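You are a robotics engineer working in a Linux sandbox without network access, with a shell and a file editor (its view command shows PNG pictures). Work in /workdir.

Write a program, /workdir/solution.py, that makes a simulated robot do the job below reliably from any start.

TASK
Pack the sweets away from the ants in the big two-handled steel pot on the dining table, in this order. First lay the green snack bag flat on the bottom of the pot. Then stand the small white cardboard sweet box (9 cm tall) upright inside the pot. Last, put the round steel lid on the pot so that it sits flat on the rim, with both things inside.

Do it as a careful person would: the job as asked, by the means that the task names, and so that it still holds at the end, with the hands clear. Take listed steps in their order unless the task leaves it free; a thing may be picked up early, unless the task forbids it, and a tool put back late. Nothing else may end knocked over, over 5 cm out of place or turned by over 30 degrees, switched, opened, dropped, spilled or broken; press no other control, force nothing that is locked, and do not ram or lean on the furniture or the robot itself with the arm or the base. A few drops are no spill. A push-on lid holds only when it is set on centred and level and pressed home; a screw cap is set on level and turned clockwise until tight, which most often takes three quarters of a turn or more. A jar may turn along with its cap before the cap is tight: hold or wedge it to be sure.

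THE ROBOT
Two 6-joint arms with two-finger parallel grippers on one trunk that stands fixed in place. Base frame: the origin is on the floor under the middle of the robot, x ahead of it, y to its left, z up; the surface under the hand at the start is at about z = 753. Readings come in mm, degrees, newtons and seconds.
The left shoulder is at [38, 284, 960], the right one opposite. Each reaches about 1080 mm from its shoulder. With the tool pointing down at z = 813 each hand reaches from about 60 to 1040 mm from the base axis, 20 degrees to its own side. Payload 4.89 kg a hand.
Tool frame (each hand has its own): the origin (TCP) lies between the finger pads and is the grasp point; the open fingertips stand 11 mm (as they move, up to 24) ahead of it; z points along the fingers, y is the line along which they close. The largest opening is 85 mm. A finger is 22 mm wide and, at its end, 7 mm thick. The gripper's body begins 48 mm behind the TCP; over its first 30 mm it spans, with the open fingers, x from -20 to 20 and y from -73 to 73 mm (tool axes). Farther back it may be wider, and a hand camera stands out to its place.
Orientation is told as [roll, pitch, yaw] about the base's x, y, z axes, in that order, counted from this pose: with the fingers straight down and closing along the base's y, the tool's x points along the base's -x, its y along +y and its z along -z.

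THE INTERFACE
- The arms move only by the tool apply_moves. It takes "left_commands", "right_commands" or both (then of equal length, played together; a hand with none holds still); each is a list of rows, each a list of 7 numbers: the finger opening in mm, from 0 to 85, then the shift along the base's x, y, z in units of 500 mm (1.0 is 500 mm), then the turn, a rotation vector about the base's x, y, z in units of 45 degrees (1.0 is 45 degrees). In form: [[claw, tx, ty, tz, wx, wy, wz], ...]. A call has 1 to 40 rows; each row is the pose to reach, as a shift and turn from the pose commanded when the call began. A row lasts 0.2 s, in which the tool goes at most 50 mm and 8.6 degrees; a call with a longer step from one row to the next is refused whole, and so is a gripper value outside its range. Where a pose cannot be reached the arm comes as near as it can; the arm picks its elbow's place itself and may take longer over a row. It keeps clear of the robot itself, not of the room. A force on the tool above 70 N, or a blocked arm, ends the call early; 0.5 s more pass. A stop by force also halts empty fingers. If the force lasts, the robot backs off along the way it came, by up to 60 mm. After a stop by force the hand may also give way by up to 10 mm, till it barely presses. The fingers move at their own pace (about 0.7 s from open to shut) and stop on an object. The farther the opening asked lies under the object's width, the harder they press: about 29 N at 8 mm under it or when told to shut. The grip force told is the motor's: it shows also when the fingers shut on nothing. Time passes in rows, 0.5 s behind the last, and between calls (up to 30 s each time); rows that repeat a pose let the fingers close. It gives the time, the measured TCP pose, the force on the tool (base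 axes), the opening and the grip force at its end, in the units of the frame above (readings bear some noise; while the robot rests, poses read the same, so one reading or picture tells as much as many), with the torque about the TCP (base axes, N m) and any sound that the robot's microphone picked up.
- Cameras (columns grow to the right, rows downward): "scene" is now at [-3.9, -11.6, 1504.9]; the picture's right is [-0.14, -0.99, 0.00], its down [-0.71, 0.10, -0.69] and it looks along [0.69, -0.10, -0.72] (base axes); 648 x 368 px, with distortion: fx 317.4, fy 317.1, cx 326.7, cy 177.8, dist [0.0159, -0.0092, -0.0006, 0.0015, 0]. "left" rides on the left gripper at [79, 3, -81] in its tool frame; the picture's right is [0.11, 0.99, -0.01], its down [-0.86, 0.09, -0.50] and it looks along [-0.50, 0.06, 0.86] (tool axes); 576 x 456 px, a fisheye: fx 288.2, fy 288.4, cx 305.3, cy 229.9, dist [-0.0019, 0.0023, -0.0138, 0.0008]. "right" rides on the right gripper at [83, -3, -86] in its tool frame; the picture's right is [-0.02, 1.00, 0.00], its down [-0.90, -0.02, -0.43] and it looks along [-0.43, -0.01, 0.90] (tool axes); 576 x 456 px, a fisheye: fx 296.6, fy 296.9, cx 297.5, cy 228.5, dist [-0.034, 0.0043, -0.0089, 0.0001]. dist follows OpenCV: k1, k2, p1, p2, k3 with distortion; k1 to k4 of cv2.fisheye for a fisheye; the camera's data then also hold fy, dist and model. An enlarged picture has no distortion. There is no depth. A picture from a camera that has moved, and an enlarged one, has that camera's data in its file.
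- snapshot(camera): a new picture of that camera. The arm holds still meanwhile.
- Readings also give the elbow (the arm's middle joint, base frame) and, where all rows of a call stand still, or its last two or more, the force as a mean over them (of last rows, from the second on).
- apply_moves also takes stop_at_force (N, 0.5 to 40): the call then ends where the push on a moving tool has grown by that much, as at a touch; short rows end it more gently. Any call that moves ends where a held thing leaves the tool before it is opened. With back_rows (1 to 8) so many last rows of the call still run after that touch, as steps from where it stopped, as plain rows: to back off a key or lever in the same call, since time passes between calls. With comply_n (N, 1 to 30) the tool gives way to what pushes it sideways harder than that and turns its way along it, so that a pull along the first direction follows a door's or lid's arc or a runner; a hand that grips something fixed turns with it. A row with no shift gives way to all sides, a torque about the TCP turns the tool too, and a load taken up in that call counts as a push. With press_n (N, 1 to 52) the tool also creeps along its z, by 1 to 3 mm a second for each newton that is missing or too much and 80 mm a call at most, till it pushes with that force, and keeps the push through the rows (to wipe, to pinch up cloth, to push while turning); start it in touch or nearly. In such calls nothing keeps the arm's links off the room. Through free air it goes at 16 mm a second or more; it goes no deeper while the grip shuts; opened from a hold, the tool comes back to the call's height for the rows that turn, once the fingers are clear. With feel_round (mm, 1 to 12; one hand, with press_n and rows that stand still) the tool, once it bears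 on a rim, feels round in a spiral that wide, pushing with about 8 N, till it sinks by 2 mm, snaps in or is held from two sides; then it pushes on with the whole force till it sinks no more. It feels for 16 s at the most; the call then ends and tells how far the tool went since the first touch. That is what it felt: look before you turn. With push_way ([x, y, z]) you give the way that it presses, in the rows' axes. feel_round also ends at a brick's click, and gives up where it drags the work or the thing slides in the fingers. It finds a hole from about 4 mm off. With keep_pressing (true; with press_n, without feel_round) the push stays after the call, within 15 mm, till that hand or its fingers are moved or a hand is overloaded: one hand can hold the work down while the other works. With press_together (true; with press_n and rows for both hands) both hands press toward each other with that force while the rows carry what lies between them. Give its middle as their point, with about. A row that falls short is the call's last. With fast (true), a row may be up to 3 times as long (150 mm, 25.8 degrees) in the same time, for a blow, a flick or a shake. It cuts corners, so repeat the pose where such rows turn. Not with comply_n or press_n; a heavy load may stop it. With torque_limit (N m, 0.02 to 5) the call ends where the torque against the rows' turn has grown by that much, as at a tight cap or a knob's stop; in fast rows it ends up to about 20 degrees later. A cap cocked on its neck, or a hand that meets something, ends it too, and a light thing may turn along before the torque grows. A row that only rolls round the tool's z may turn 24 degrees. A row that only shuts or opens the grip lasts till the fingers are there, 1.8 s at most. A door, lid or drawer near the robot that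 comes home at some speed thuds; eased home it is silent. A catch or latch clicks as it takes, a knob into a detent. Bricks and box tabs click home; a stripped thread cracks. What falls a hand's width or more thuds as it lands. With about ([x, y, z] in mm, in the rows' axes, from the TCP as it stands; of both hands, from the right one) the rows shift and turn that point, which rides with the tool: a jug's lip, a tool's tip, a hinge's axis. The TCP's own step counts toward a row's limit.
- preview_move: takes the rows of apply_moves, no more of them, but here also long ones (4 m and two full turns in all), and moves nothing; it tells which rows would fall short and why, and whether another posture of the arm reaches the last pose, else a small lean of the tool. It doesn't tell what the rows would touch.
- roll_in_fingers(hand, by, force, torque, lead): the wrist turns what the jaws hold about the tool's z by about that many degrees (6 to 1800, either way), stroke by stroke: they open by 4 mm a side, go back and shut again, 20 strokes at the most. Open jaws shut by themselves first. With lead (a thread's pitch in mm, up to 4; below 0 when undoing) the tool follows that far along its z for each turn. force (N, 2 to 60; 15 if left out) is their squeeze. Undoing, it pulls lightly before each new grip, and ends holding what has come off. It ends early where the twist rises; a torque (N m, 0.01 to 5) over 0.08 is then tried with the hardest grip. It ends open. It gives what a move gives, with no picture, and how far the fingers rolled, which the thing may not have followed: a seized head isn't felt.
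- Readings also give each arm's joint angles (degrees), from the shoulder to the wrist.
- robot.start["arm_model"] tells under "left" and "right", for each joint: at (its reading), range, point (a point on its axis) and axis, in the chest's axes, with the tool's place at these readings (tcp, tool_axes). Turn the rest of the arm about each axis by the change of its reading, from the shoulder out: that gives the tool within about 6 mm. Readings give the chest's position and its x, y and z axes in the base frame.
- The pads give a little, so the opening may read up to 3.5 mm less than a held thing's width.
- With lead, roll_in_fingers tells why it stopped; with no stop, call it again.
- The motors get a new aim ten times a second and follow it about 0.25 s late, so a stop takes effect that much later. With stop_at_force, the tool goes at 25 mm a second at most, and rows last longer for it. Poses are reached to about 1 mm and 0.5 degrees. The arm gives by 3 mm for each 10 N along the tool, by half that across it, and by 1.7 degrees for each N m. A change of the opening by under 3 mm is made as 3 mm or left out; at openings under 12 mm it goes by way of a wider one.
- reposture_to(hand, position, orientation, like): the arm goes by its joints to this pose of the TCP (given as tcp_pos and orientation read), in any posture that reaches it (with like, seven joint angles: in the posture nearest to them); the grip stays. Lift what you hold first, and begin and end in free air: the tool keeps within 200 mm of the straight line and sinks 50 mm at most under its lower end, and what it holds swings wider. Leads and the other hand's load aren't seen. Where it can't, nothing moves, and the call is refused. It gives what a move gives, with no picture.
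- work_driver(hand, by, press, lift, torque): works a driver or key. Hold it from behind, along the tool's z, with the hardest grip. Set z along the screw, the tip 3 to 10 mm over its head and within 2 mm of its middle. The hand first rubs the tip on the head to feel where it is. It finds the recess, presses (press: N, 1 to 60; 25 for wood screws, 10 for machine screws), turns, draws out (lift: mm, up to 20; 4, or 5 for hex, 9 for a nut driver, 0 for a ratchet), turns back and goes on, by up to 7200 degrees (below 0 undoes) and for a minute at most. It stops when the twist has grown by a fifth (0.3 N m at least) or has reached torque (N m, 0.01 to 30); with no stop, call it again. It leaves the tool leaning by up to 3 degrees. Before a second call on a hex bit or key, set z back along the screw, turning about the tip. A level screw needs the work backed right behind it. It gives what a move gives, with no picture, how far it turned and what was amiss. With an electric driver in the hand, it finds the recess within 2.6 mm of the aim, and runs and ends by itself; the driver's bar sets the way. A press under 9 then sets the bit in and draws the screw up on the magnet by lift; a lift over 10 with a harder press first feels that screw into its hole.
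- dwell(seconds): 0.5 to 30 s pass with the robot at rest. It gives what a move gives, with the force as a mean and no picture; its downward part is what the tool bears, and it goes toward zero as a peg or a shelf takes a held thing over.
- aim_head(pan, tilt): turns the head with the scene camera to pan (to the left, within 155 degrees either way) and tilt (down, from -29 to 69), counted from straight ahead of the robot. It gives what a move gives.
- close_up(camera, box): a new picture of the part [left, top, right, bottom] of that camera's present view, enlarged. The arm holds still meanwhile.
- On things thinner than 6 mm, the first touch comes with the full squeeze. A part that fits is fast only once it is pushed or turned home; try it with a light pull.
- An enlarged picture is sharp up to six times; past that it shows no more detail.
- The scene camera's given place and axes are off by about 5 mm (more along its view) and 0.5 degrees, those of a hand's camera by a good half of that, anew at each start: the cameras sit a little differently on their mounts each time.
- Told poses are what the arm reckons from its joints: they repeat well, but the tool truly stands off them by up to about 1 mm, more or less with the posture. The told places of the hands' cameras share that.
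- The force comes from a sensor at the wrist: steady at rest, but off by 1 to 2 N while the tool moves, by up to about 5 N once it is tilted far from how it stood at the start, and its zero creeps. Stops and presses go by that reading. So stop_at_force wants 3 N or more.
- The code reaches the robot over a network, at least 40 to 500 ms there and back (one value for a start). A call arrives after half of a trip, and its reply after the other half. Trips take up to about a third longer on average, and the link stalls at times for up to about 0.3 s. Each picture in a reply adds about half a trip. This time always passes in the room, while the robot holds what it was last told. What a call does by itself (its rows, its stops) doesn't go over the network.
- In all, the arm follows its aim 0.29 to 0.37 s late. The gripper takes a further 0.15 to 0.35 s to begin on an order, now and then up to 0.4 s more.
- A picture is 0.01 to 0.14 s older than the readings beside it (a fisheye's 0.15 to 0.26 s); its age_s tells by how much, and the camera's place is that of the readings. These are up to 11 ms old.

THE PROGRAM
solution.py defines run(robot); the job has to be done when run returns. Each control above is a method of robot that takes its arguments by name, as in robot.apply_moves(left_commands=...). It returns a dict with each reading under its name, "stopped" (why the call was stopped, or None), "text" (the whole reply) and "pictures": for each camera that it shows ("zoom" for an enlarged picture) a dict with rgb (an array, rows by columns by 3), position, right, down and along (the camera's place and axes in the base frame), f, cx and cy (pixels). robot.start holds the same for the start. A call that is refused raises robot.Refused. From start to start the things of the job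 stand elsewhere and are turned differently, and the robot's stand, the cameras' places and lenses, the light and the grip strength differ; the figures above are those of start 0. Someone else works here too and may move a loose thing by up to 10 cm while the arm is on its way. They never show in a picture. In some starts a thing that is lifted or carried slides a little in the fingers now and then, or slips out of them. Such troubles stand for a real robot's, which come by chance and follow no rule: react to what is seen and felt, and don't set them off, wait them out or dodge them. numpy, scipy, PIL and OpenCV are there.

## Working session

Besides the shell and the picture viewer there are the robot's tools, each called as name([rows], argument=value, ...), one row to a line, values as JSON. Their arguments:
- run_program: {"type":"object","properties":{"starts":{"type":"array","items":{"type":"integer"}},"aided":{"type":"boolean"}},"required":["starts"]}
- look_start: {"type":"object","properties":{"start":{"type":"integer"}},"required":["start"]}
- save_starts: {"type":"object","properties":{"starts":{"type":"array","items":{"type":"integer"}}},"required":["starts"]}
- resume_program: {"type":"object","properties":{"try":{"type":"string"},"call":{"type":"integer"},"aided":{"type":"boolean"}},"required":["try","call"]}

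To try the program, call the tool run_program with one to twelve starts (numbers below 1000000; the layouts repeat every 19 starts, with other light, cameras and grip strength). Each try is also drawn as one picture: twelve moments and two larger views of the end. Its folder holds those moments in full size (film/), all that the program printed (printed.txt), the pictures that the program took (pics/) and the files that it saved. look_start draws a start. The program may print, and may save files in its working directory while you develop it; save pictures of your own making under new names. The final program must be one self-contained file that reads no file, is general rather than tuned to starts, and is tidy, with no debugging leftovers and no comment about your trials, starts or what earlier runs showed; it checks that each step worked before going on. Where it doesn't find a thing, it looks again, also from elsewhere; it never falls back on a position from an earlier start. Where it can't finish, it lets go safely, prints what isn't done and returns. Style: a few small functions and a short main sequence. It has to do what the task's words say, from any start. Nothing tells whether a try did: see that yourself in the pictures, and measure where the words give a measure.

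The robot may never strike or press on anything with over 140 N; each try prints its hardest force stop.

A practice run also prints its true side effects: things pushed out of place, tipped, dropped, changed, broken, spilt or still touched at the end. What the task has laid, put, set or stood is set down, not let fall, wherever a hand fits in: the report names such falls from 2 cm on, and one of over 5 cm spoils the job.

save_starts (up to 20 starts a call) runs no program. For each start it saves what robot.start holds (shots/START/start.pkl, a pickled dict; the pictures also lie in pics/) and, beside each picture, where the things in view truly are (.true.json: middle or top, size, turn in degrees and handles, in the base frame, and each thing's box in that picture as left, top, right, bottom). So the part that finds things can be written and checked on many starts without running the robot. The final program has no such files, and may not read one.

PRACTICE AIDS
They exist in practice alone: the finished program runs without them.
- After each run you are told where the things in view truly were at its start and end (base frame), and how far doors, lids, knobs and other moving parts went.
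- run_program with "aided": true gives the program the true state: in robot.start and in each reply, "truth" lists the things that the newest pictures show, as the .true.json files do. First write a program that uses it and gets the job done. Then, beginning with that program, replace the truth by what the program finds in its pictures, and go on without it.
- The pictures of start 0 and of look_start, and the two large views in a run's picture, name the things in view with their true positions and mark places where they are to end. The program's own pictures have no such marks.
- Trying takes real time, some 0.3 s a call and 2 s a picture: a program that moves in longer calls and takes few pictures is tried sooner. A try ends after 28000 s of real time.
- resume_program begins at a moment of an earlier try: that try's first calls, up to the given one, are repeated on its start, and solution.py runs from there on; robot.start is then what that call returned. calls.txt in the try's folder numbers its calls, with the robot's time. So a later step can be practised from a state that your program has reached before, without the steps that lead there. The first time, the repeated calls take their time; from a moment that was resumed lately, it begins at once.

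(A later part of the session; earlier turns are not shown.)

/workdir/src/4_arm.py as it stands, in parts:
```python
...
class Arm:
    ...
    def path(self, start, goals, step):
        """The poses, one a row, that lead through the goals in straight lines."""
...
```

```bash
cd /workdir; sed -n 800,1105p solution.py
```

```text
def pinch_pose(point, heading, flip, lean, width):
    """The pose with the lower fingertip at the point and the hand leaned toward the heading."""
    return pose_with(point, [0, flip * width / 2, tip(width)], [-flip * lean, 0, heading - 90 * flip])


def laying_path(job, arm, flip, shortening=0):
    """The poses along LAYING, kept clear of the rim, for a bag that creases have shortened by that share."""
    heading, path = bearing(-job.floor), []
    for distance, height, lean in LAYING:
        height -= min(height, BAG_LENGTH) * shortening
        pose = pinch_pose(job.floor + distance * way(heading) + height * UP, heading, flip, lean, 0)
        pose = arm.leaned(pose, [0, 0, tip(0)])
        path.append(shifted(pose, min(room_in_pot(placed(pose, hand_outline(0)), job.pot) - 6, 0) * way(heading)))


def bag_plans(job, bag, obstacles):
    """The ways to pinch a seal that stands off the table. Over the lid, the leaning hand is sure to find room."""
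    middles, _, normals = bag_sides(bag)
    for arm, end, flip in itertools.product(job.arms, (1, 3), (1, -1)):
        seal, outward = job.on_table(middles[end]), normals[end]
        grasp = pinch_pose(seal + 10 * outward + 6 * UP, bearing(outward), flip, PINCH_LEAN, PINCH_WIDTH)
        free = room(arm, grasp, PINCH_WIDTH, obstacles)
        if free > 5 and arm.reaches(grasp, 110) and arm.reaches(laying_path(job, arm, flip)).all():
            merit = min(free, 40) + 15 * outward @ unit(job.lid_place - seal) + 15 * (arm is job.nearest(job.pot))
            droop = max(job.table + 13 - middles[end, 2], 0)
            yield merit - 12 * droop - abs(arm.posture(grasp).twist) / 50, arm, grasp, seal, outward, flip


def push_bag(job, bag, obstacles):
    """Push the bag by one of its sides, away from the lid and toward where it first lay."""
    middles, _, normals = bag_sides(bag)
    side = (normals @ (bag[:3] - job.free_place + 20 * unit(job.lid_place - bag[:3]))).argmax()
    shift = -65 * normals[side]
    arm = touch(job, 'bag', job.on_table(middles[side]) + 20 * normals[side], shift, obstacles)
    arm.move(shifted(arm.pose, 2 * UP), shifted(arm.pose, shift + 2 * UP), **GENTLY)


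def pinch_bag(job, arm, bag, seal, outward, flip):
    """Feel for the table beside the seal, slide one finger under the seal, close on it and lift it."""
    aside, depth, play = PINCHES[job.pinches % len(PINCHES)]

    def pose(distance, height, width=PINCH_WIDTH, lean=PINCH_LEAN):
        point = seal + aside * np.cross(outward, UP) + distance * outward + height * UP
        return pinch_pose(point, bearing(outward), flip, lean, width)

    arm.approach(pose(10, 45), PINCH_WIDTH)
    job.confirm('bag', arm, bag_outline, bag)
    arm.move(pose(10, 12), step=5, stop_at_force=5)
    arm.touch_down(pose(10, -6))
    height = arm.pose[2] - pose(10, 0)[2] + play
    arm.move(pose(10, height))
    job.confirm('bag', arm, bag_outline, bag)
    job.pinches += 1
    arm.move(pose(-depth, height), step=4)
    widths = [26, 26, 20, 20, 14, 14, 8, 8, NIP, NIP, NIP, NIP]
    arm.play(np.array([pose(-depth, height + 9 * (1 - width / PINCH_WIDTH), width) for width in widths]), widths)
    if not arm.nip():
        arm.move(pose(10, 20), pose(20, 70), step=8, width=PINCH_WIDTH)
        raise Trouble("the bag's seal is not in the fingers")
    arm.taken_at = arm.pose
    arm.move(pose(-20, 70, 0), pose(-45, 130, 0, 36), step=18)


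def lower_bag(job, arm, bag, flip):
    """Let the bag down into the pot's mouth, following the pot if that is moved. Returns the rest of the way."""
    for _ in range(3):
        over, lowered, *laying = laying_path(job, arm, flip, 0.12 * (job.pinches > 1))
        arm.travel(over, over[2], step=30)
        if see_bag([job.head_view()], job.on_table(bag), 40) is not None:
            arm.taken_at = None
            raise Trouble('the bag stayed on the table')
        if job.lower_at_pot(arm, lowered):
            return laying
        arm.move(over, step=15)
        job.follow_pot()
    raise Trouble('the way into the pot is not free')


def lay_bag(job):
    """lay the bag flat in the pot"""
    bag, views = job.locate(see_bag, 'bag', 60)
    if job.free_place is None:
        job.free_place = job.on_table(bag)
    obstacles = job.obstacles(views, bag)
    obstacles = obstacles[off_bag(bag, obstacles) > 5]
    plans = list(bag_plans(job, bag, obstacles))
    if not plans or off_bag(bag, job.lid_place) < LID_RADIUS + 25:
        return push_bag(job, bag, obstacles)
    arm, _, seal, outward, flip = job.choose('bag', plans)
    pinch_bag(job, arm, bag, seal, outward, flip)
    arm.move(*lower_bag(job, arm, bag, flip), **GENTLY)
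    arm.release(PINCH_WIDTH)


# ---------------------------------------------------------------- the box

GRIP_DEPTH = 12
BOX_SQUEEZE = 5.5  # Firm enough to carry the carton, light enough not to dent it.


def box_pose(held, turn, width, pitch, yaw):
    """The pose(s) that hold a box, turned so, at a point; pitch and yaw are the hand's against the box."""
    hand = turn * turn_of(np.stack(np.broadcast_arrays(0, pitch, yaw), -1))
    return pose_with(held, [0, 0, tip(width) - 6], angles_of(hand))


def spot_in_pot(job, arm, size, pitch):
    """The roomiest pose in which to stand the box (width between the fingers, depth, grip height) beside the bag."""
    width, depth, height = size
    choices = np.meshgrid(range(0, 360, 8), range(56, 90, 3), [-15, 0, 15, 165, 180, 195])
    heading, radius, skew = np.reshape(choices, (3, -1))
    feet = job.floor + radius[:, None] * way(heading)
    poses = box_pose(feet + height * UP, Rotation.identity(), width, pitch, heading + skew)
    reached = arm.reaches(poses, 60) & (arm.posture(poses).joints[..., 2].min(0) > CHAIR_HEIGHT + 25)
    if not reached.any():
        return -np.inf, None
    poses, feet = poses[reached], feet[reached]
    ring = chain(np.array([(1, 1, 0), (1, -1, 0), (-1, -1, 0), (-1, 1, 0), (1, 1, 0)]) * [depth / 2, width / 2, 0], 12)
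    soles = placed(np.c_[feet, poses[:, 3:] * UP], ring)
    hands = placed(poses, hand_outline(width + 10))
    free = np.min([off_bag(job.bag, soles).min(-1), room_in_pot(soles, job.pot), room_in_pot(hands, job.pot)], 0)
    return free.max(), poses[free.argmax()]


def room_at_box(arm, grasp, width, obstacles):
    possible = tool_axes(grasp[3:])[2, 2] < -0.65 and arm.reaches(grasp, 80)
    return room(arm, grasp, width + 18, obstacles) - 4 if possible else -np.inf


def standing_plans(job, box, obstacles):
    """The ways to take the box by its top end. One that lies, or is hemmed in, is first stood where the bag was."""
    turn, height = box_turn(box), box[6] - GRIP_DEPTH
    held = box[:3] + turn.apply((height - box[6] / 2) * UP)
    stood_free = stands(box) and flat_length(box[:3] - job.free_place) < 30
    for arm, across, pitch in itertools.product(job.arms, (0, 1), [-65, -55, -45, *range(-32, 33, 8)]):
        width, depth = box[4 + across], box[5 - across]
        in_pot, spot = spot_in_pot(job, arm, (width, depth, height), pitch) if pitch > -45 else (-np.inf, None)
        outside = box_pose(job.free_place + height * UP, Rotation.identity(), width, pitch, bearing(job.free_place))
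        for yaw in (90 - 90 * across, 270 - 90 * across):
            grasp = box_pose(held, turn, width, pitch, yaw)
            free = room_at_box(arm, grasp, width, obstacles)
            ease = (min(free, 40) - abs(pitch)) / 20 - abs(arm.posture(grasp).twist) / 200 + (arm is job.nearest(box))
            if free > 1 and in_pot > 0:
                yield min(free, in_pot, 15) + ease, arm, grasp, width, spot
            if free > 1 and not stood_free and arm.reaches(outside, 60):
                yield min(free, 15) / 2 - 7 + ease, arm, grasp, width, outside


def clearing_plans(job, box, obstacles):
    """The ways to take a fallen box by its middle and lay it where the bag was, best with its top toward the robot."""
    turn, pitches, skews = box_turn(box), [*range(-135, -59, 15), *range(60, 121, 15)], range(-22, 23, 11)
    for arm, yaw, pitch, skew, along in itertools.product(job.arms, range(0, 360, 90), pitches, skews, (0, 18, -18)):
        width, depth = box[[4, 5]] if yaw % 180 else box[[5, 4]]
        laid = turn_of([0, -90 * np.sign(pitch), bearing(job.free_place)]) * turn_about(-yaw * UP)
        grasp = box_pose(box[:3] + turn.apply(along * UP) + 4 * UP, turn, width, pitch, yaw + skew)
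        spot = box_pose(job.free_place + laid.apply(along * UP) + (depth / 2 + 4) * UP, laid, width, pitch, yaw)
        lies_so = flat_length(box[:3] - job.free_place) < 30 and laid.apply(UP) @ turn.apply(UP) > 0.9
        free = room_at_box(arm, grasp, width, obstacles)
        if free > 0 and arm.reaches(spot, 60) and not lies_so:
            ease = np.sign(pitch) - abs(skew) / 5 - (abs(along) + abs(abs(pitch) - 90)) / 20
            yield min(free, 20) / 2 - 17 + ease, arm, grasp, width, spot


def drag_box(job, box, obstacles):
    """Draw a fallen box toward where the bag was, with the fingertips on its upper face."""
    shift = 50 * way(bearing(job.free_place - box[:3]))
    arm = touch(job, 'box', 2 * box[:3] - job.on_table(box), shift, obstacles)
    arm.move(shifted(arm.pose, shift), step=2, slack=40, press_n=4, push_way=[0, 0, -1])


def take(job, arm, name, outline, thing, grasp, width, squeeze):
    """Go down round a thing that is so wide, making sure that it is still there, grip it and lift it."""
    arm.approach(shifted(grasp, 35 * UP), width + 18)
    job.confirm(name, arm, outline, thing)
    arm.move(grasp, step=5, stop_at_force=5)
    job.confirm(name, arm, outline, thing)
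    if not width - squeeze + 1.8 < arm.grip(width - squeeze) < width + 7:
        arm.release(width + 18)
        raise Trouble(f'the {name} is not in the fingers')
    arm.taken_at = grasp
    arm.move(shifted(grasp, 25 * UP), step=8)


def find_box(job):
    """The box, in the pot or on the table, and the obstacles round it."""
    if job.box is not None:
        return job.box, circle(job.pot[:3], job.pot[3] - POT_WALL, 150)[0]
    box, views = job.locate(see_box, 'box')
    if job.tried['box'] and stands(box) and not foot_is_darker(views, box):
        box[7] += 180  # It has fallen on its head.
    obstacles = job.obstacles(views, box)
    offsets = box_turn(box).inv().apply((obstacles - box[:3]) * [1, 1, 0])
    margin = np.where(obstacles[:, 2:] < job.table + 50, 30, 11)  # Low edges close by come from the box's shadow.
    return box, obstacles[(abs(offsets) > box[4:7] / 2 + margin).any(1)]


def carry(job, arm, load, goal, obstacles):
    """Carry a load, given as points of the tool frame, no higher than the things on its way demand."""
    for height in np.arange(arm.pose[2] + 15, max(arm.pose[2], CARRY_HEIGHT) + 20, 20):
        start = arm.above(arm.pose, height)
        path = arm.path(start, [start, arm.above(goal, height)], 20)
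        gaps = [min(gap(placed(pose, load), obstacles), room(arm, pose, arm.width, obstacles)) for pose in path]
        wanted = np.clip(gaps[0] - 1 + 4 * np.arange(len(path)), 4, 18)
        if (wanted < gaps).all() and placed(path, load)[..., 2].min() > job.table + 35:
            break
    arm.travel(goal, height, step=30)


def bring_into_pot(job, arm, load, spot, obstacles):
    """Carry the box to just over its spot. It is raised over the rim only by the pot, away from the table's edge."""
    by_pot = job.floor + (POT_RADIUS + 90) * way(bearing(job.free_place - job.floor))
    if arm.pose[0] < by_pot[0]:
        carry(job, arm, load, np.r_[by_pot[:2], spot[2] + 40, spot[3:]], obstacles)
    inward = 15 * way(bearing(job.floor - spot[:3]))
    carry(job, arm, load, arm.leaned(shifted(spot, 180 * UP + inward), [0, 0, 60]), obstacles)
    way_down = shifted(spot, 55 * UP + inward / 3), shifted(spot, 40 * UP), shifted(spot, HOVER * UP)
    require(job.lower_at_pot(arm, *way_down), 'the way into the pot is not free')


def stood_up(box, grasp, spot):
    """The values of a box that was taken at one pose and stood at another."""
    carry = turn_of(spot[3:]) * turn_of(grasp[3:]).inv()
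    return np.r_[spot[:3] + carry.apply(box[:3] - grasp[:3]), angles_of(carry * box_turn(box))[2], box[4:7], 0, 0]


def stand_box(job):
    """stand the box upright in the pot"""
    box, obstacles = find_box(job)
    plans = [*standing_plans(job, box, obstacles), *(() if stands(box) else clearing_plans(job, box, obstacles))]
    if not plans and job.box is None and not stands(box):
        return drag_box(job, box, obstacles)
    arm, grasp, width, spot = job.choose('box', plans)
    job.box_as_set = None
    take(job, arm, 'box', box_outline, box, grasp, width, BOX_SQUEEZE)
    load = (box_outline(box, grasp[:3])[0] - grasp[:3]) @ tool_axes(grasp[3:])
    if flat_length(spot[:3] - job.pot[:3]) < POT_RADIUS:
        bring_into_pot(job, arm, load, spot, obstacles)
        job.box_as_set = stood_up(box, grasp, spot)
    else:
        carry(job, arm, load, np.r_[spot[:2], grasp[2] + 40, grasp[3:]], obstacles)
        carry(job, arm, load, shifted(spot, 55 * UP), obstacles)
        arm.move(shifted(spot, HOVER * UP), **GENTLY)
    arm.set_down(spot, width + 10)


# ---------------------------------------------------------------- the lid

LID_LIFT, KNOB_SQUEEZE = 50, 12


def lid_plans(job, lid):
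    def pose(lid):
        turn = turn_of([lid[4], lid[5], 0]) * turn_of([0, pitch, bearing(lid[:3] - arm.base)])
        return pose_with(on_lid(lid, KNOB_MIDDLE * UP), [0, 0, 9], angles_of(turn))

    for arm, pitch in itertools.product(job.arms, range(0, -40, -3)):
        grasp, seat = pose(lid), pose(np.r_[job.pot, 0, 0])
        highest = max(seat[2], grasp[2]) + LID_LIFT + 15
        if arm.reaches(grasp, highest - grasp[2]) and arm.reaches(seat, highest - seat[2]) and arm.reaches(grasp):
            yield pitch + (arm is job.nearest(job.pot)), arm, grasp, seat


def lid_sits(job):
    return job.lid is not None and flat_length(job.lid[:3] - job.pot[:3]) < 4.5 and np.hypot(*job.lid[4:]) < 2.5


def put_lid(job):
    """put the lid flat on the pot's rim"""
    lid = job.lid if job.lid is not None else job.locate(see_lid, 'lid')[0]
    arm, grasp, seat = job.choose('lid', lid_plans(job, lid))
    take(job, arm, 'lid', lid_outline, lid, grasp, 2 * KNOB_RADIUS, KNOB_SQUEEZE)
    arm.travel(shifted(seat, LID_LIFT * UP), seat[2] + LID_LIFT, step=25)
    require(job.lower_at_pot(arm, shifted(seat, HOVER * UP)), 'the way onto the pot is not free')
    arm.set_down(seat, 70)


# ---------------------------------------------------------------- the job

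ROUNDS = 22


def steps_left(job):
    """The steps whose result is not seen, in their order."""
    done = {lay_bag: job.bag is not None, stand_box: stands(job.box), put_lid: lid_sits(job)}
    return [step for step in done if not done[step]]


def run(robot):
    job = Job(robot)
    for rounds_left in reversed(range(ROUNDS)):
        try:
            job.take_stock()
            if not steps_left(job) or not rounds_left:
                break
            steps_left(job)[0](job)
        except (Trouble, robot.Refused) as trouble:
            print(f'Trouble: {trouble}.')
            if isinstance(trouble, Lost):
                break
    for arm in job.arms:
        with contextlib.suppress(Trouble, robot.Refused):
            arm.withdraw()
    print('Not done: ' + '; '.join(step.__doc__ for step in steps_left(job)) if steps_left(job) else 'Done.')
```

```bash
cd /workdir; cat dev/x_keys.py | head -5; for s in 244 245 248; do echo == $s; cat runs/064_start$s/printed.txt | head -30; ls runs/064_start$s/pics | grep png | tr '\n' ' '; echo; wc -l runs/064_start$s/calls.txt; done
```

```text
KEYS={0: [852.0, -3.0], 1: [827.0, 100.0], 2: [826.0, 51.0], 3: [781.0, 158.0], 4: [871.0, 129.0], 5: [889.0, -115.0], 6: [901.0, 41.0], 7: [806.0, -58.0], 8: [864.0, -37.0], 9: [898.0, 76.0], 10: [875.0, 8.0], 11: [813.0, -151.0], 12: [800.0, 57.0], 13: [809.0, -72.0], 14: [815.0, 142.0], 15: [850.0, 25.0], 16: [826.0, 90.0], 17: [802.0, -86.0], 18: [910.0, 166.0]}
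def which(robot):
    p=[t['centre'][:2] for t in robot.start['truth'] if t['name']=='stock pot' and 'centre' in t][0]
    return min(KEYS,key=lambda k:np.linalg.norm(np.array(KEYS[k])-p))
== 244
Trouble: the load slipped in the fingers.
Trouble: the lid is no longer where it was.
Trouble: the load slipped in the fingers.
Done.
000_left.png 000_right.png 000_scene.png 005_zoom.png 007_left.png 010_left.png 012_left.png 015_left.png 019_right.png 021_right.png 024_right.png 026_right.png 030_left.png 033_left.png 035_left.png 039_right.png 042_right.png 044_right.png 046_right.png 052_left.png 058_left.png 067_zoom.png 068_zoom.png 070_zoom.png 077_zoom.png 079_left.png 082_left.png 084_left.png 088_right.png 090_right.png 092_right.png 094_right.png 101_left.png 103_left.png 109_zoom.png 111_zoom.png 118_zoom.png 121_left.png 123_left.png 125_left.png 128_left.png 130_left.png 132_left.png 134_left.png 138_left.png 140_left.png 145_zoom.png 148_left.png 150_left.png 152_left.png 154_left.png 156_left.png 159_left.png 161_left.png 164_left.png 167_zoom.png 169_left.png 171_left.png 173_left.png 176_left.png 178_left.png 180_left.png 182_left.png 186_left.png 188_left.png 192_zoom.png 194_left.png 197_left.png 199_left.png 201_left.png 203_left.png 205_left.png 207_left.png 211_left.png 213_left.png 217_zoom.png 219_zoom.png 226_zoom.png 228_left.png 230_left.png 232_left.png 
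199 runs/064_start244/calls.txt
== 245
Trouble: the load slipped in the fingers.
Done.
000_left.png 000_right.png 000_scene.png 005_zoom.png 008_left.png 010_left.png 013_left.png 016_left.png 020_right.png 022_right.png 025_right.png 028_right.png 030_right.png 033_right.png 035_right.png 038_right.png 040_right.png 042_right.png 045_right.png 050_right.png 056_right.png 064_zoom.png 065_zoom.png 068_zoom.png 075_zoom.png 077_right.png 080_right.png 082_right.png 084_right.png 087_right.png 089_right.png 091_right.png 095_right.png 098_right.png 103_zoom.png 105_zoom.png 112_zoom.png 115_right.png 117_right.png 119_right.png 123_left.png 125_left.png 127_left.png 129_left.png 135_right.png 137_right.png 142_zoom.png 145_right.png 147_right.png 149_right.png 153_left.png 155_left.png 157_left.png 159_left.png 164_right.png 166_right.png 171_zoom.png 173_zoom.png 180_zoom.png 182_right.png 184_right.png 186_right.png 
154 runs/064_start245/calls.txt
== 248
Trouble: the load slipped in the fingers.
Done.
000_left.png 000_right.png 000_scene.png 005_zoom.png 008_left.png 011_left.png 014_left.png 017_left.png 021_right.png 024_right.png 027_right.png 030_right.png 034_left.png 037_left.png 040_left.png 044_right.png 047_right.png 049_right.png 052_right.png 058_left.png 064_left.png 076_zoom.png 077_zoom.png 079_zoom.png 087_zoom.png 089_left.png 092_left.png 094_left.png 098_right.png 100_right.png 102_right.png 105_right.png 110_left.png 112_left.png 118_zoom.png 121_left.png 123_left.png 125_left.png 129_right.png 131_right.png 133_right.png 135_right.png 140_left.png 143_left.png 148_zoom.png 151_zoom.png 158_zoom.png 160_left.png 162_left.png 164_left.png 167_left.png 169_left.png 171_left.png 173_left.png 177_left.png 179_left.png 183_zoom.png 185_zoom.png 192_zoom.png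 194_left.png 196_left.png 199_left.png 
161 runs/064_start248/calls.txt
```

```bash
cd /workdir/dev; cat > final.py <<'EOF'
import sys,glob,os,re,json,cv2,numpy as np
A,B=[],[]
for d in sys.argv[1:]:
    s=int(d.split('start')[1]); fs=sorted(glob.glob(d+'/pics/*.png'),key=lambda f:int(os.path.basename(f).split('_')[0]))
    looks=[]
    for i,f in enumerate(fs[:-3]):
        if 'zoom' in f and all(re.search('_left|_right',g) for g in fs[i+1:i+4]): looks.append(fs[i+1:i+4])
    def crop(f,n):
        im=cv2.resize(cv2.getRectSubPix(cv2.imread(f),(280,280),(300,170)),(n,n),interpolation=cv2.INTER_CUBIC)
        return cv2.putText(im,str(s),(4,22),0,.7,(0,255,255),2)
    A.append(crop(looks[-2][2],340)); B.append(crop(looks[-1][2],220))
    print(s,len(fs),len(looks),end='; ')
def grid(ims,n):
    while len(ims)%n: ims.append(ims[0]*0)
    return np.vstack([np.hstack(ims[i:i+n]) for i in range(0,len(ims),n)])
cv2.imwrite('open_pots.png',grid(A,4)); cv2.imwrite('lids.png',grid(B,6))
EOF
rm -f v.png v2.png; python final.py ../runs/064_*; ls -la open_pots.png lids.png
```

```text
243 61 5; 244 81 7; 245 62 5; 246 52 4; 247 61 5; 248 62 5; 249 52 4; 250 52 4; 251 52 4; 252 52 4; 253 61 5; 254 61 5; -rw-r--r-- 1 agent agent  810975 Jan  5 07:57 lids.png
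-rw-r--r-- 1 agent agent 1973330 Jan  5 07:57 open_pots.png
```

View /workdir/dev/open_pots.png

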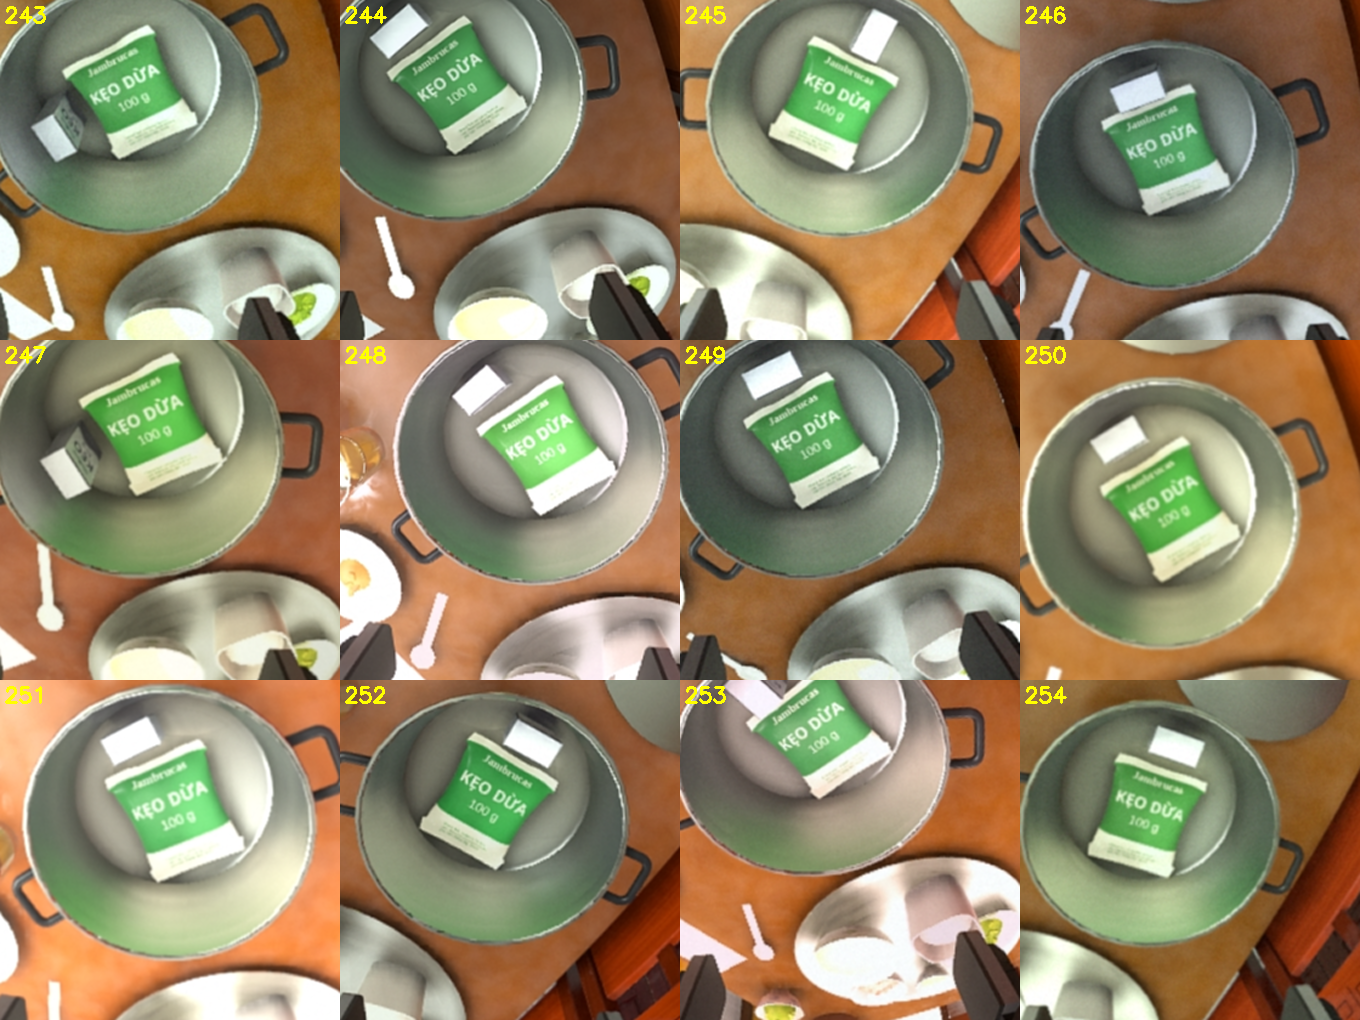

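View /workdir/dev/lids.png

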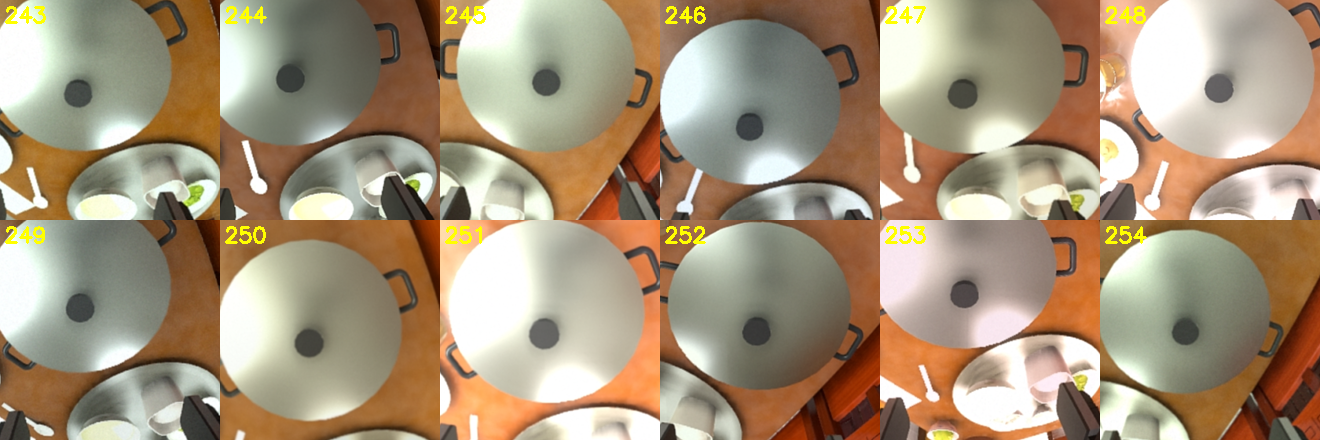

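```bash
cd /workdir; for s in 244 245 248; do echo == $s; grep -n -i -E "left the tool|thud|clatter|sound" runs/064_start$s/calls.txt | cut -c1-260; done; sed -n 1,6p runs/064_start244/calls.txt | cut -c1-250; ls runs/064_start253/pics | grep png | tail -22 | tr '\n' ' '; ls runs/064_start244/film
```

```text
== 244
== 245
== 248
1 2.2 s apply_moves
2 4.9 s apply_moves
3 6.0 s aim_head
4 6.1 s close_up
5 10.5 s apply_moves
6 10.6 s snapshot
134_left.png 137_left.png 139_left.png 141_left.png 143_left.png 147_left.png 149_zoom.png 151_left.png 154_left.png 156_left.png 158_left.png 160_left.png 162_left.png 165_left.png 168_left.png 170_left.png 175_zoom.png 177_zoom.png 184_zoom.png 186_left.png 189_left.png 191_left.png 00_0s.png
01_24s.png
02_52s.png
03_84s.png
04_111s.png
05_147s.png
06_174s.png
07_211s.png
08_259s.png
09_329s.png
10_385s.png
11_456s.png
```

View /workdir/runs/064_start244/film.png

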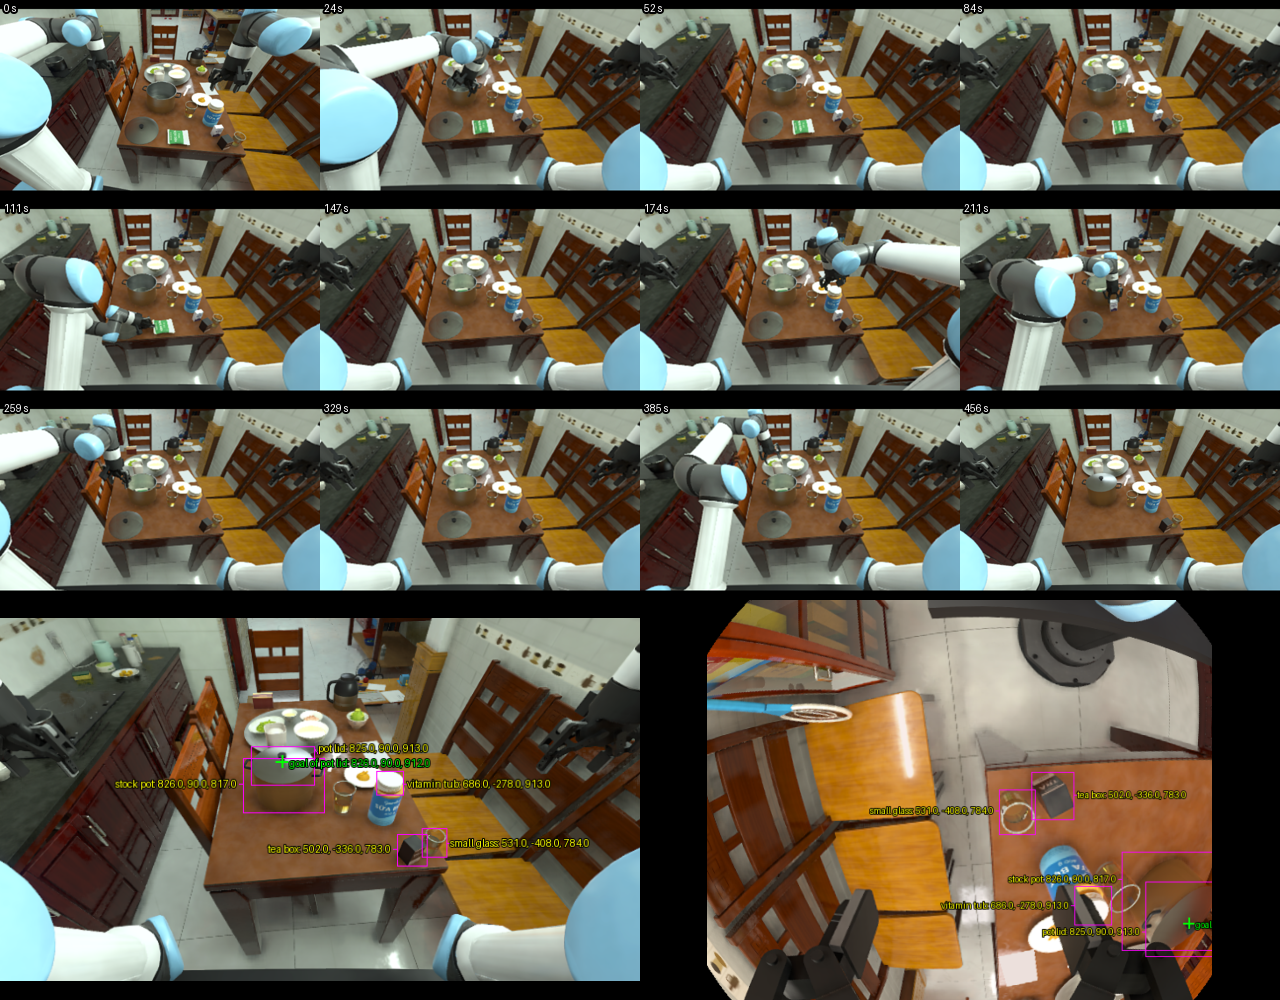

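View /workdir/runs/064_start253/pics/156_left.png

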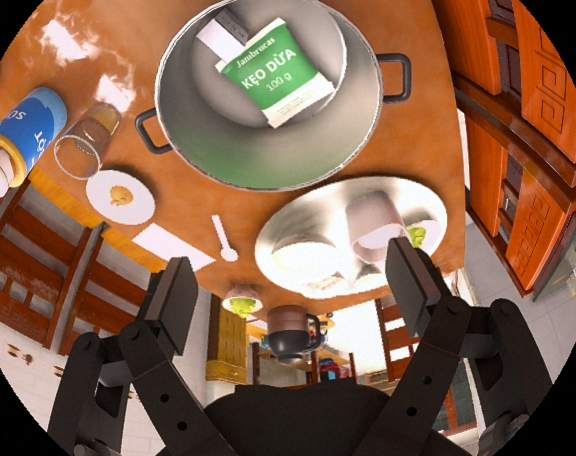

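run_program(starts=[255,256,257,258,259,260,261,262,263,264,265,266])

```text
start 255: the program ran to its end; ended at 333 s after 138 calls; force stops 0; side effects: none; picture: runs/065_start255/film.png
truly, at the start (base frame, mm): coconut candy bag middle [550.0, -180.0, 757.0]; sweet box middle [522.0, -331.0, 787.0], turned -94.0 degrees; pot lid middle [580.0, 76.0, 764.0], turned 78.0 degrees; stock pot middle [864.0, -37.0, 818.0], turned 110.0 degrees; vitamin tub middle [724.0, -416.0, 926.0], turned 138.0 degrees; milk powder tin middle [728.0, -419.0, 825.0], turned 138.0 degrees; tea glass middle [768.0, -282.0, 798.0], turned 107.0 degrees; tea box middle [527.0, -451.0, 784.0], turned 98.0 degrees; small glass middle [530.0, -524.0, 786.0], turned 80.0 degrees
truly, at the end (base frame, mm): coconut candy bag middle [883.0, -40.0, 762.0]; pot lid middle [865.0, -37.0, 915.0], turned 55.0 degrees; stock pot middle [864.0, -37.0, 818.0], turned 110.0 degrees; vitamin tub middle [724.0, -416.0, 926.0], turned 138.0 degrees; tea box middle [527.0, -451.0, 784.0], turned 98.0 degrees; small glass middle [530.0, -524.0, 786.0], turned 80.0 degrees
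Done.

start 256: the program ran to its end; ended at 385 s after 135 calls; force stops 0; side effects: none; picture: runs/065_start256/film.png
truly, at the start (base frame, mm): coconut candy bag middle [576.0, -86.0, 773.0]; sweet box middle [561.0, -249.0, 802.0], turned -110.0 degrees; pot lid middle [593.0, 168.0, 781.0], turned 114.0 degrees; stock pot middle [898.0, 76.0, 835.0], turned 89.0 degrees; vitamin tub middle [736.0, -306.0, 943.0], turned 53.0 degrees; milk powder tin middle [733.0, -310.0, 841.0], turned 53.0 degrees; tea box middle [563.0, -351.0, 800.0], turned 120.0 degrees; small glass middle [571.0, -430.0, 802.0], turned 82.0 degrees; tea glass middle [856.0, -152.0, 815.0], turned 86.0 degrees
truly, at the end (base frame, mm): pot lid middle [898.0, 75.0, 931.0], turned 116.0 degrees; stock pot middle [898.0, 76.0, 835.0], turned 89.0 degrees; small glass middle [571.0, -430.0, 802.0], turned 82.0 degrees; tea box middle [563.0, -351.0, 800.0], turned 120.0 degrees; vitamin tub middle [736.0, -306.0, 943.0], turned 53.0 degrees
Done.

start 257: the program ran to its end; ended at 343 s after 132 calls; force stops 0; side effects: none; picture: runs/065_start257/film.png
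truly, at the start (base frame, mm): coconut candy bag middle [573.0, -169.0, 755.0]; sweet box middle [686.0, -242.0, 783.0], turned -155.0 degrees; pot lid middle [605.0, 99.0, 763.0], turned 107.0 degrees; stock pot middle [875.0, 8.0, 816.0], turned 103.0 degrees; vitamin tub middle [817.0, -376.0, 916.0], turned 137.0 degrees
truly, at the end (base frame, mm): pot lid middle [876.0, 8.0, 913.0], turned 111.0 degrees; stock pot middle [875.0, 8.0, 816.0], turned 103.0 degrees; tea box middle [569.0, -447.0, 781.0], turned 106.0 degrees; small glass middle [595.0, -513.0, 784.0], turned 94.0 degrees
Done.

start 258: the program ran to its end; ended at 398 s after 158 calls; force stops 0; side effects: none; picture: runs/065_start258/film.png
truly, at the start (base frame, mm): coconut candy bag middle [484.0, -240.0, 770.0]; sweet box middle [519.0, -443.0, 801.0], turned 101.0 degrees; pot lid middle [552.0, 6.0, 777.0], turned 90.0 degrees; stock pot middle [813.0, -151.0, 831.0], turned 94.0 degrees; vitamin tub middle [654.0, -499.0, 932.0], turned 41.0 degrees; milk powder tin middle [651.0, -503.0, 834.0], turned 40.0 degrees; tea box middle [415.0, -511.0, 798.0], turned 87.0 degrees; small glass middle [413.0, -577.0, 798.0], turned 72.0 degrees; tea glass middle [752.0, -364.0, 811.0], turned 68.0 degrees
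truly, at the end (base frame, mm): coconut candy bag middle [829.0, -140.0, 775.0]; sweet box middle [816.0, -228.0, 806.0], turned 2.0 degrees; pot lid middle [813.0, -151.0, 927.0], turned 64.0 degrees; stock pot middle [813.0, -151.0, 831.0], turned 94.0 degrees; vitamin tub middle [654.0, -499.0, 932.0], turned 41.0 degrees; tea box middle [415.0, -511.0, 798.0], turned 87.0 degrees; small glass middle [413.0, -577.0, 798.0], turned 72.0 degrees; milk powder tin middle [651.0, -503.0, 834.0], turned 40.0 degrees
Trouble: the load slipped in the fingers.
Done.

start 259: the program ran to its end; ended at 365 s after 132 calls; force stops 0; side effects: none; picture: runs/065_start259/film.png
truly, at the start (base frame, mm): coconut candy bag middle [502.0, -109.0, 757.0]; sweet box middle [528.0, -318.0, 785.0], turned 65.0 degrees; pot lid middle [526.0, 144.0, 764.0], turned 96.0 degrees; stock pot middle [800.0, 57.0, 818.0], turned 77.0 degrees; vitamin tub middle [658.0, -333.0, 919.0], turned 73.0 degrees; milk powder tin middle [656.0, -338.0, 821.0], turned 72.0 degrees; tea box middle [488.0, -388.0, 782.0], turned 98.0 degrees; small glass middle [542.0, -442.0, 785.0], turned 33.0 degrees; tea glass middle [773.0, -178.0, 798.0], turned 98.0 degrees
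truly, at the end (base frame, mm): pot lid middle [800.0, 56.0, 914.0], turned 101.0 degrees; stock pot middle [800.0, 57.0, 818.0], turned 77.0 degrees; vitamin tub middle [658.0, -333.0, 919.0], turned 73.0 degrees; tea box middle [488.0, -388.0, 782.0], turned 98.0 degrees; small glass middle [542.0, -442.0, 785.0], turned 33.0 degrees
Done.

start 260: the program ran to its end; ended at 337 s after 132 calls; force stops 0; side effects: none; picture: runs/065_start260/film.png
truly, at the start (base frame, mm): coconut candy bag middle [497.0, -225.0, 755.0]; sweet box middle [453.0, -391.0, 785.0], turned 154.0 degrees; pot lid middle [557.0, 28.0, 762.0], turned 105.0 degrees; stock pot middle [809.0, -72.0, 816.0], turned 84.0 degrees; vitamin tub middle [684.0, -400.0, 919.0], turned 99.0 degrees; milk powder tin middle [685.0, -404.0, 820.0], turned 99.0 degrees; tea glass middle [777.0, -322.0, 796.0], turned 85.0 degrees; tea box middle [463.0, -503.0, 783.0], turned 94.0 degrees; small glass middle [490.0, -570.0, 783.0], turned 80.0 degrees; omelette plate middle [891.0, -438.0, 755.0], turned 92.0 degrees
truly, at the end (base frame, mm): coconut candy bag middle [828.0, -80.0, 760.0]; pot lid middle [809.0, -73.0, 912.0], turned 87.0 degrees; stock pot middle [809.0, -72.0, 816.0], turned 84.0 degrees; vitamin tub middle [684.0, -400.0, 919.0], turned 99.0 degrees; tea box middle [463.0, -503.0, 783.0], turned 94.0 degrees; small glass middle [490.0, -570.0, 783.0], turned 80.0 degrees
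Done.

start 261: the program ran to its end; ended at 385 s after 157 calls; force stops 0; side effects: none; picture: runs/065_start261/film.png
truly, at the start (base frame, mm): coconut candy bag middle [493.0, -21.0, 765.0]; sweet box middle [548.0, -168.0, 796.0], turned -97.0 degrees; pot lid middle [511.0, 235.0, 773.0], turned 101.0 degrees; stock pot middle [815.0, 142.0, 826.0], turned 95.0 degrees; vitamin tub middle [648.0, -240.0, 931.0], turned 92.0 degrees; milk powder tin middle [649.0, -245.0, 831.0], turned 92.0 degrees; tea glass middle [787.0, -92.0, 806.0], turned 55.0 degrees; tea box middle [483.0, -298.0, 793.0], turned 118.0 degrees; small glass middle [517.0, -361.0, 794.0], turned 63.0 degrees; omelette plate middle [900.0, -208.0, 765.0], turned 96.0 degrees
truly, at the end (base frame, mm): pot lid middle [815.0, 141.0, 923.0], turned 98.0 degrees; stock pot middle [815.0, 142.0, 826.0], turned 95.0 degrees; vitamin tub middle [648.0, -240.0, 931.0], turned 92.0 degrees; small glass middle [517.0, -361.0, 794.0], turned 63.0 degrees; tea box middle [483.0, -298.0, 793.0], turned 118.0 degrees
Trouble: the load slipped in the fingers.
Done.

start 262: the program ran to its end; ended at 320 s after 132 calls; force stops 0; side effects: none; picture: runs/065_start262/film.png
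truly, at the start (base frame, mm): coconut candy bag middle [554.0, -130.0, 759.0]; sweet box middle [569.0, -303.0, 789.0], turned -141.0 degrees; pot lid middle [592.0, 121.0, 767.0], turned 86.0 degrees; stock pot middle [850.0, 25.0, 820.0], turned 100.0 degrees; vitamin tub middle [710.0, -345.0, 922.0], turned 62.0 degrees; milk powder tin middle [708.0, -350.0, 824.0], turned 62.0 degrees; tea box middle [542.0, -405.0, 787.0], turned 109.0 degrees
truly, at the end (base frame, mm): pot lid middle [850.0, 25.0, 917.0], turned 89.0 degrees; stock pot middle [850.0, 25.0, 820.0], turned 100.0 degrees; vitamin tub middle [710.0, -345.0, 922.0], turned 62.0 degrees; tea box middle [542.0, -405.0, 787.0], turned 109.0 degrees; small glass middle [574.0, -473.0, 788.0], turned 80.0 degrees
Done.

start 263: the program ran to its end; ended at 448 s after 150 calls; force stops 0; side effects: none; picture: runs/065_start263/film.png
truly, at the start (base frame, mm): coconut candy bag middle [513.0, -62.0, 755.0]; sweet box middle [579.0, -302.0, 786.0], turned 106.0 degrees; pot lid middle [543.0, 189.0, 763.0], turned 81.0 degrees; stock pot middle [826.0, 90.0, 817.0], turned 79.0 degrees; vitamin tub middle [686.0, -278.0, 913.0], turned 102.0 degrees; milk powder tin middle [687.0, -283.0, 818.0], turned 102.0 degrees; tea glass middle [732.0, -139.0, 797.0], turned 107.0 degrees; tea box middle [502.0, -336.0, 783.0], turned 118.0 degrees; small glass middle [531.0, -408.0, 784.0], turned 120.0 degrees
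truly, at the end (base frame, mm): pot lid middle [826.0, 89.0, 913.0], turned 91.0 degrees; stock pot middle [826.0, 90.0, 817.0], turned 79.0 degrees; small glass middle [531.0, -408.0, 784.0], turned 120.0 degrees; tea box middle [502.0, -336.0, 783.0], turned 118.0 degrees; vitamin tub middle [686.0, -278.0, 913.0], turned 102.0 degrees
Trouble: the lid is no longer where it was.
Done.

start 264: the program ran to its end; ended at 306 s after 129 calls; force stops 0; side effects: none; picture: runs/065_start264/film.png
truly, at the start (base frame, mm): coconut candy bag middle [476.0, -202.0, 766.0]; sweet box middle [821.0, -282.0, 795.0], turned -131.0 degrees; pot lid middle [545.0, 58.0, 774.0], turned 96.0 degrees; stock pot middle [802.0, -86.0, 827.0], turned 102.0 degrees; vitamin tub middle [643.0, -442.0, 925.0], turned 89.0 degrees; milk powder tin middle [643.0, -446.0, 829.0], turned 89.0 degrees; tea glass middle [688.0, -323.0, 807.0], turned 39.0 degrees; tea box middle [441.0, -466.0, 793.0], turned 63.0 degrees; small glass middle [466.0, -543.0, 795.0], turned 69.0 degrees; omelette plate middle [863.0, -429.0, 766.0], turned 90.0 degrees
truly, at the end (base frame, mm): coconut candy bag middle [822.0, -87.0, 771.0]; pot lid middle [802.0, -86.0, 924.0], turned 76.0 degrees; stock pot middle [802.0, -86.0, 827.0], turned 102.0 degrees; vitamin tub middle [643.0, -442.0, 925.0], turned 89.0 degrees; tea box middle [441.0, -466.0, 793.0], turned 63.0 degrees; small glass middle [466.0, -543.0, 795.0], turned 69.0 degrees; milk powder tin middle [643.0, -446.0, 829.0], turned 89.0 degrees
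Done.

start 265: the program ran to its end; ended at 1105 s after 366 calls; force stops 0; side effects: none; picture: runs/065_start265/film.png
truly, at the start (base frame, mm): coconut candy bag middle [616.0, 7.0, 769.0]; sweet box middle [672.0, -122.0, 797.0], turned 56.0 degrees; pot lid middle [648.0, 254.0, 776.0], turned 85.0 degrees; stock pot middle [910.0, 166.0, 830.0], turned 101.0 degrees; vitamin tub middle [806.0, -220.0, 938.0], turned 137.0 degrees; tea box middle [608.0, -261.0, 795.0], turned 158.0 degrees; small glass middle [613.0, -338.0, 798.0], turned 83.0 degrees; milk powder tin middle [810.0, -223.0, 836.0], turned 137.0 degrees
truly, at the end (base frame, mm): pot lid middle [911.0, 166.0, 927.0], turned 83.0 degrees; stock pot middle [910.0, 166.0, 830.0], turned 101.0 degrees
Trouble: the load slipped in the fingers.
Trouble: the box is no longer where it was.
Trouble: the load slipped in the fingers.
Trouble: the load slipped in the fingers.
Trouble: the load slipped in the fingers.
Trouble: the load slipped in the fingers.
Done.

start 266: the program ran to its end; ended at 432 s after 153 calls; force stops 0; side effects: none; picture: runs/065_start266/film.png
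truly, at the start (base frame, mm): coconut candy bag middle [526.0, -121.0, 767.0]; sweet box middle [564.0, -243.0, 798.0], turned -96.0 degrees; pot lid middle [572.0, 138.0, 774.0], turned 72.0 degrees; stock pot middle [852.0, -3.0, 828.0], turned 73.0 degrees; vitamin tub middle [742.0, -351.0, 931.0], turned 133.0 degrees; tea box middle [492.0, -390.0, 795.0], turned 57.0 degrees; milk powder tin middle [746.0, -354.0, 831.0], turned 132.0 degrees; small glass middle [483.0, -463.0, 796.0], turned 76.0 degrees; tea glass middle [793.0, -218.0, 808.0], turned 101.0 degrees
truly, at the end (base frame, mm): pot lid middle [853.0, -4.0, 925.0], turned 78.0 degrees; stock pot middle [852.0, -3.0, 828.0], turned 73.0 degrees; small glass middle [483.0, -463.0, 796.0], turned 76.0 degrees; tea box middle [492.0, -390.0, 795.0], turned 57.0 degrees; vitamin tub middle [742.0, -351.0, 931.0], turned 133.0 degrees
Trouble: the lid is no longer where it was.
Done.
```

```bash
cd /workdir/dev; sed -i 's/(280,280),(300,170)/(300,280),(295,140)/; s/,(n,n),interpolation/,(n,n*28\/\/30),interpolation/' final.py; python final.py ../runs/065_*; echo; cd ..; for s in 258 261 265; do echo == $s; ls runs/065_start$s/pics | grep png | sed 's/.png//' | tr '\n' ' '; echo; done
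```

```text
255 52 4; 256 52 4; 257 52 4; 258 63 6; 259 52 4; 260 52 4; 261 62 5; 262 52 4; 263 61 5; 264 52 4; 265 141 13; 266 61 5; 
== 258
000_left 000_right 000_scene 005_zoom 008_left 010_left 013_left 016_left 020_right 023_right 026_right 028_right 031_right 033_right 036_right 038_right 041_right 043_right 046_right 051_right 057_right 064_zoom 066_zoom 069_zoom 076_zoom 078_right 081_right 083_right 087_zoom 089_right 091_right 094_right 096_right 100_right 103_right 110_zoom 112_zoom 119_zoom 122_right 124_right 126_right 130_left 132_left 134_left 136_left 142_right 144_right 149_zoom 152_right 154_right 156_right 160_left 162_left 164_left 166_left 171_right 173_right 178_zoom 180_zoom 187_zoom 189_right 191_right 193_right 
== 261
000_left 000_right 000_scene 005_zoom 008_left 010_left 013_left 015_left 020_right 022_right 025_right 027_right 031_left 034_left 036_left 040_right 043_right 045_right 047_right 054_left 060_left 069_zoom 070_zoom 072_zoom 079_zoom 081_left 084_left 086_left 090_right 092_right 094_right 097_right 103_left 105_left 111_zoom 113_zoom 120_zoom 123_left 125_left 127_left 130_left 132_left 134_left 136_left 140_left 142_left 147_zoom 150_left 152_left 154_left 156_left 159_left 161_left 163_left 167_left 169_left 173_zoom 175_zoom 182_zoom 184_left 187_left 189_left 
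== 265
000_left 000_right 000_scene 005_zoom 008_left 011_left 014_left 017_left 021_right 024_right 027_right 030_right 034_left 037_left 040_left 043_left 045_left 048_left 050_left 055_left 061_left 073_zoom 074_zoom 077_zoom 084_zoom 086_left 089_left 091_left 095_right 097_right 099_right 102_right 108_left 110_left 116_zoom 118_left 120_left 123_left 125_left 127_left 130_left 132_left 136_left 139_zoom 141_left 143_left 145_left 149_right 151_right 153_right 155_right 160_left 162_left 169_zoom 171_left 174_left 176_left 178_left 180_left 182_left 184_left 190_right 192_right 204_zoom 206_left 208_left 210_left 213_left 215_left 217_left 219_left 223_left 225_left 229_zoom 231_left 234_left 236_left 238_left 240_left 242_left 244_left 248_left 250_left 255_zoom 257_left 260_left 262_left 264_left 266_left 268_left 270_left 274_left 276_left 281_zoom 283_left 286_left 288_left 291_right 293_right 295_right 297_right 301_right 303_right 315_zoom 317_left 319_left 321_left 323_left 325_left 327_left 329_left 333_left 335_left 347_zoom 349_left 351_left 353_left 355_left 357_left 359_left 361_left 365_left 367_left 372_zoom 374_zoom 380_zoom 382_left 385_left 387_left 389_left 391_left 393_left 395_left 398_left 400_left 404_zoom 406_zoom 413_zoom 415_left 417_left 419_left 
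```

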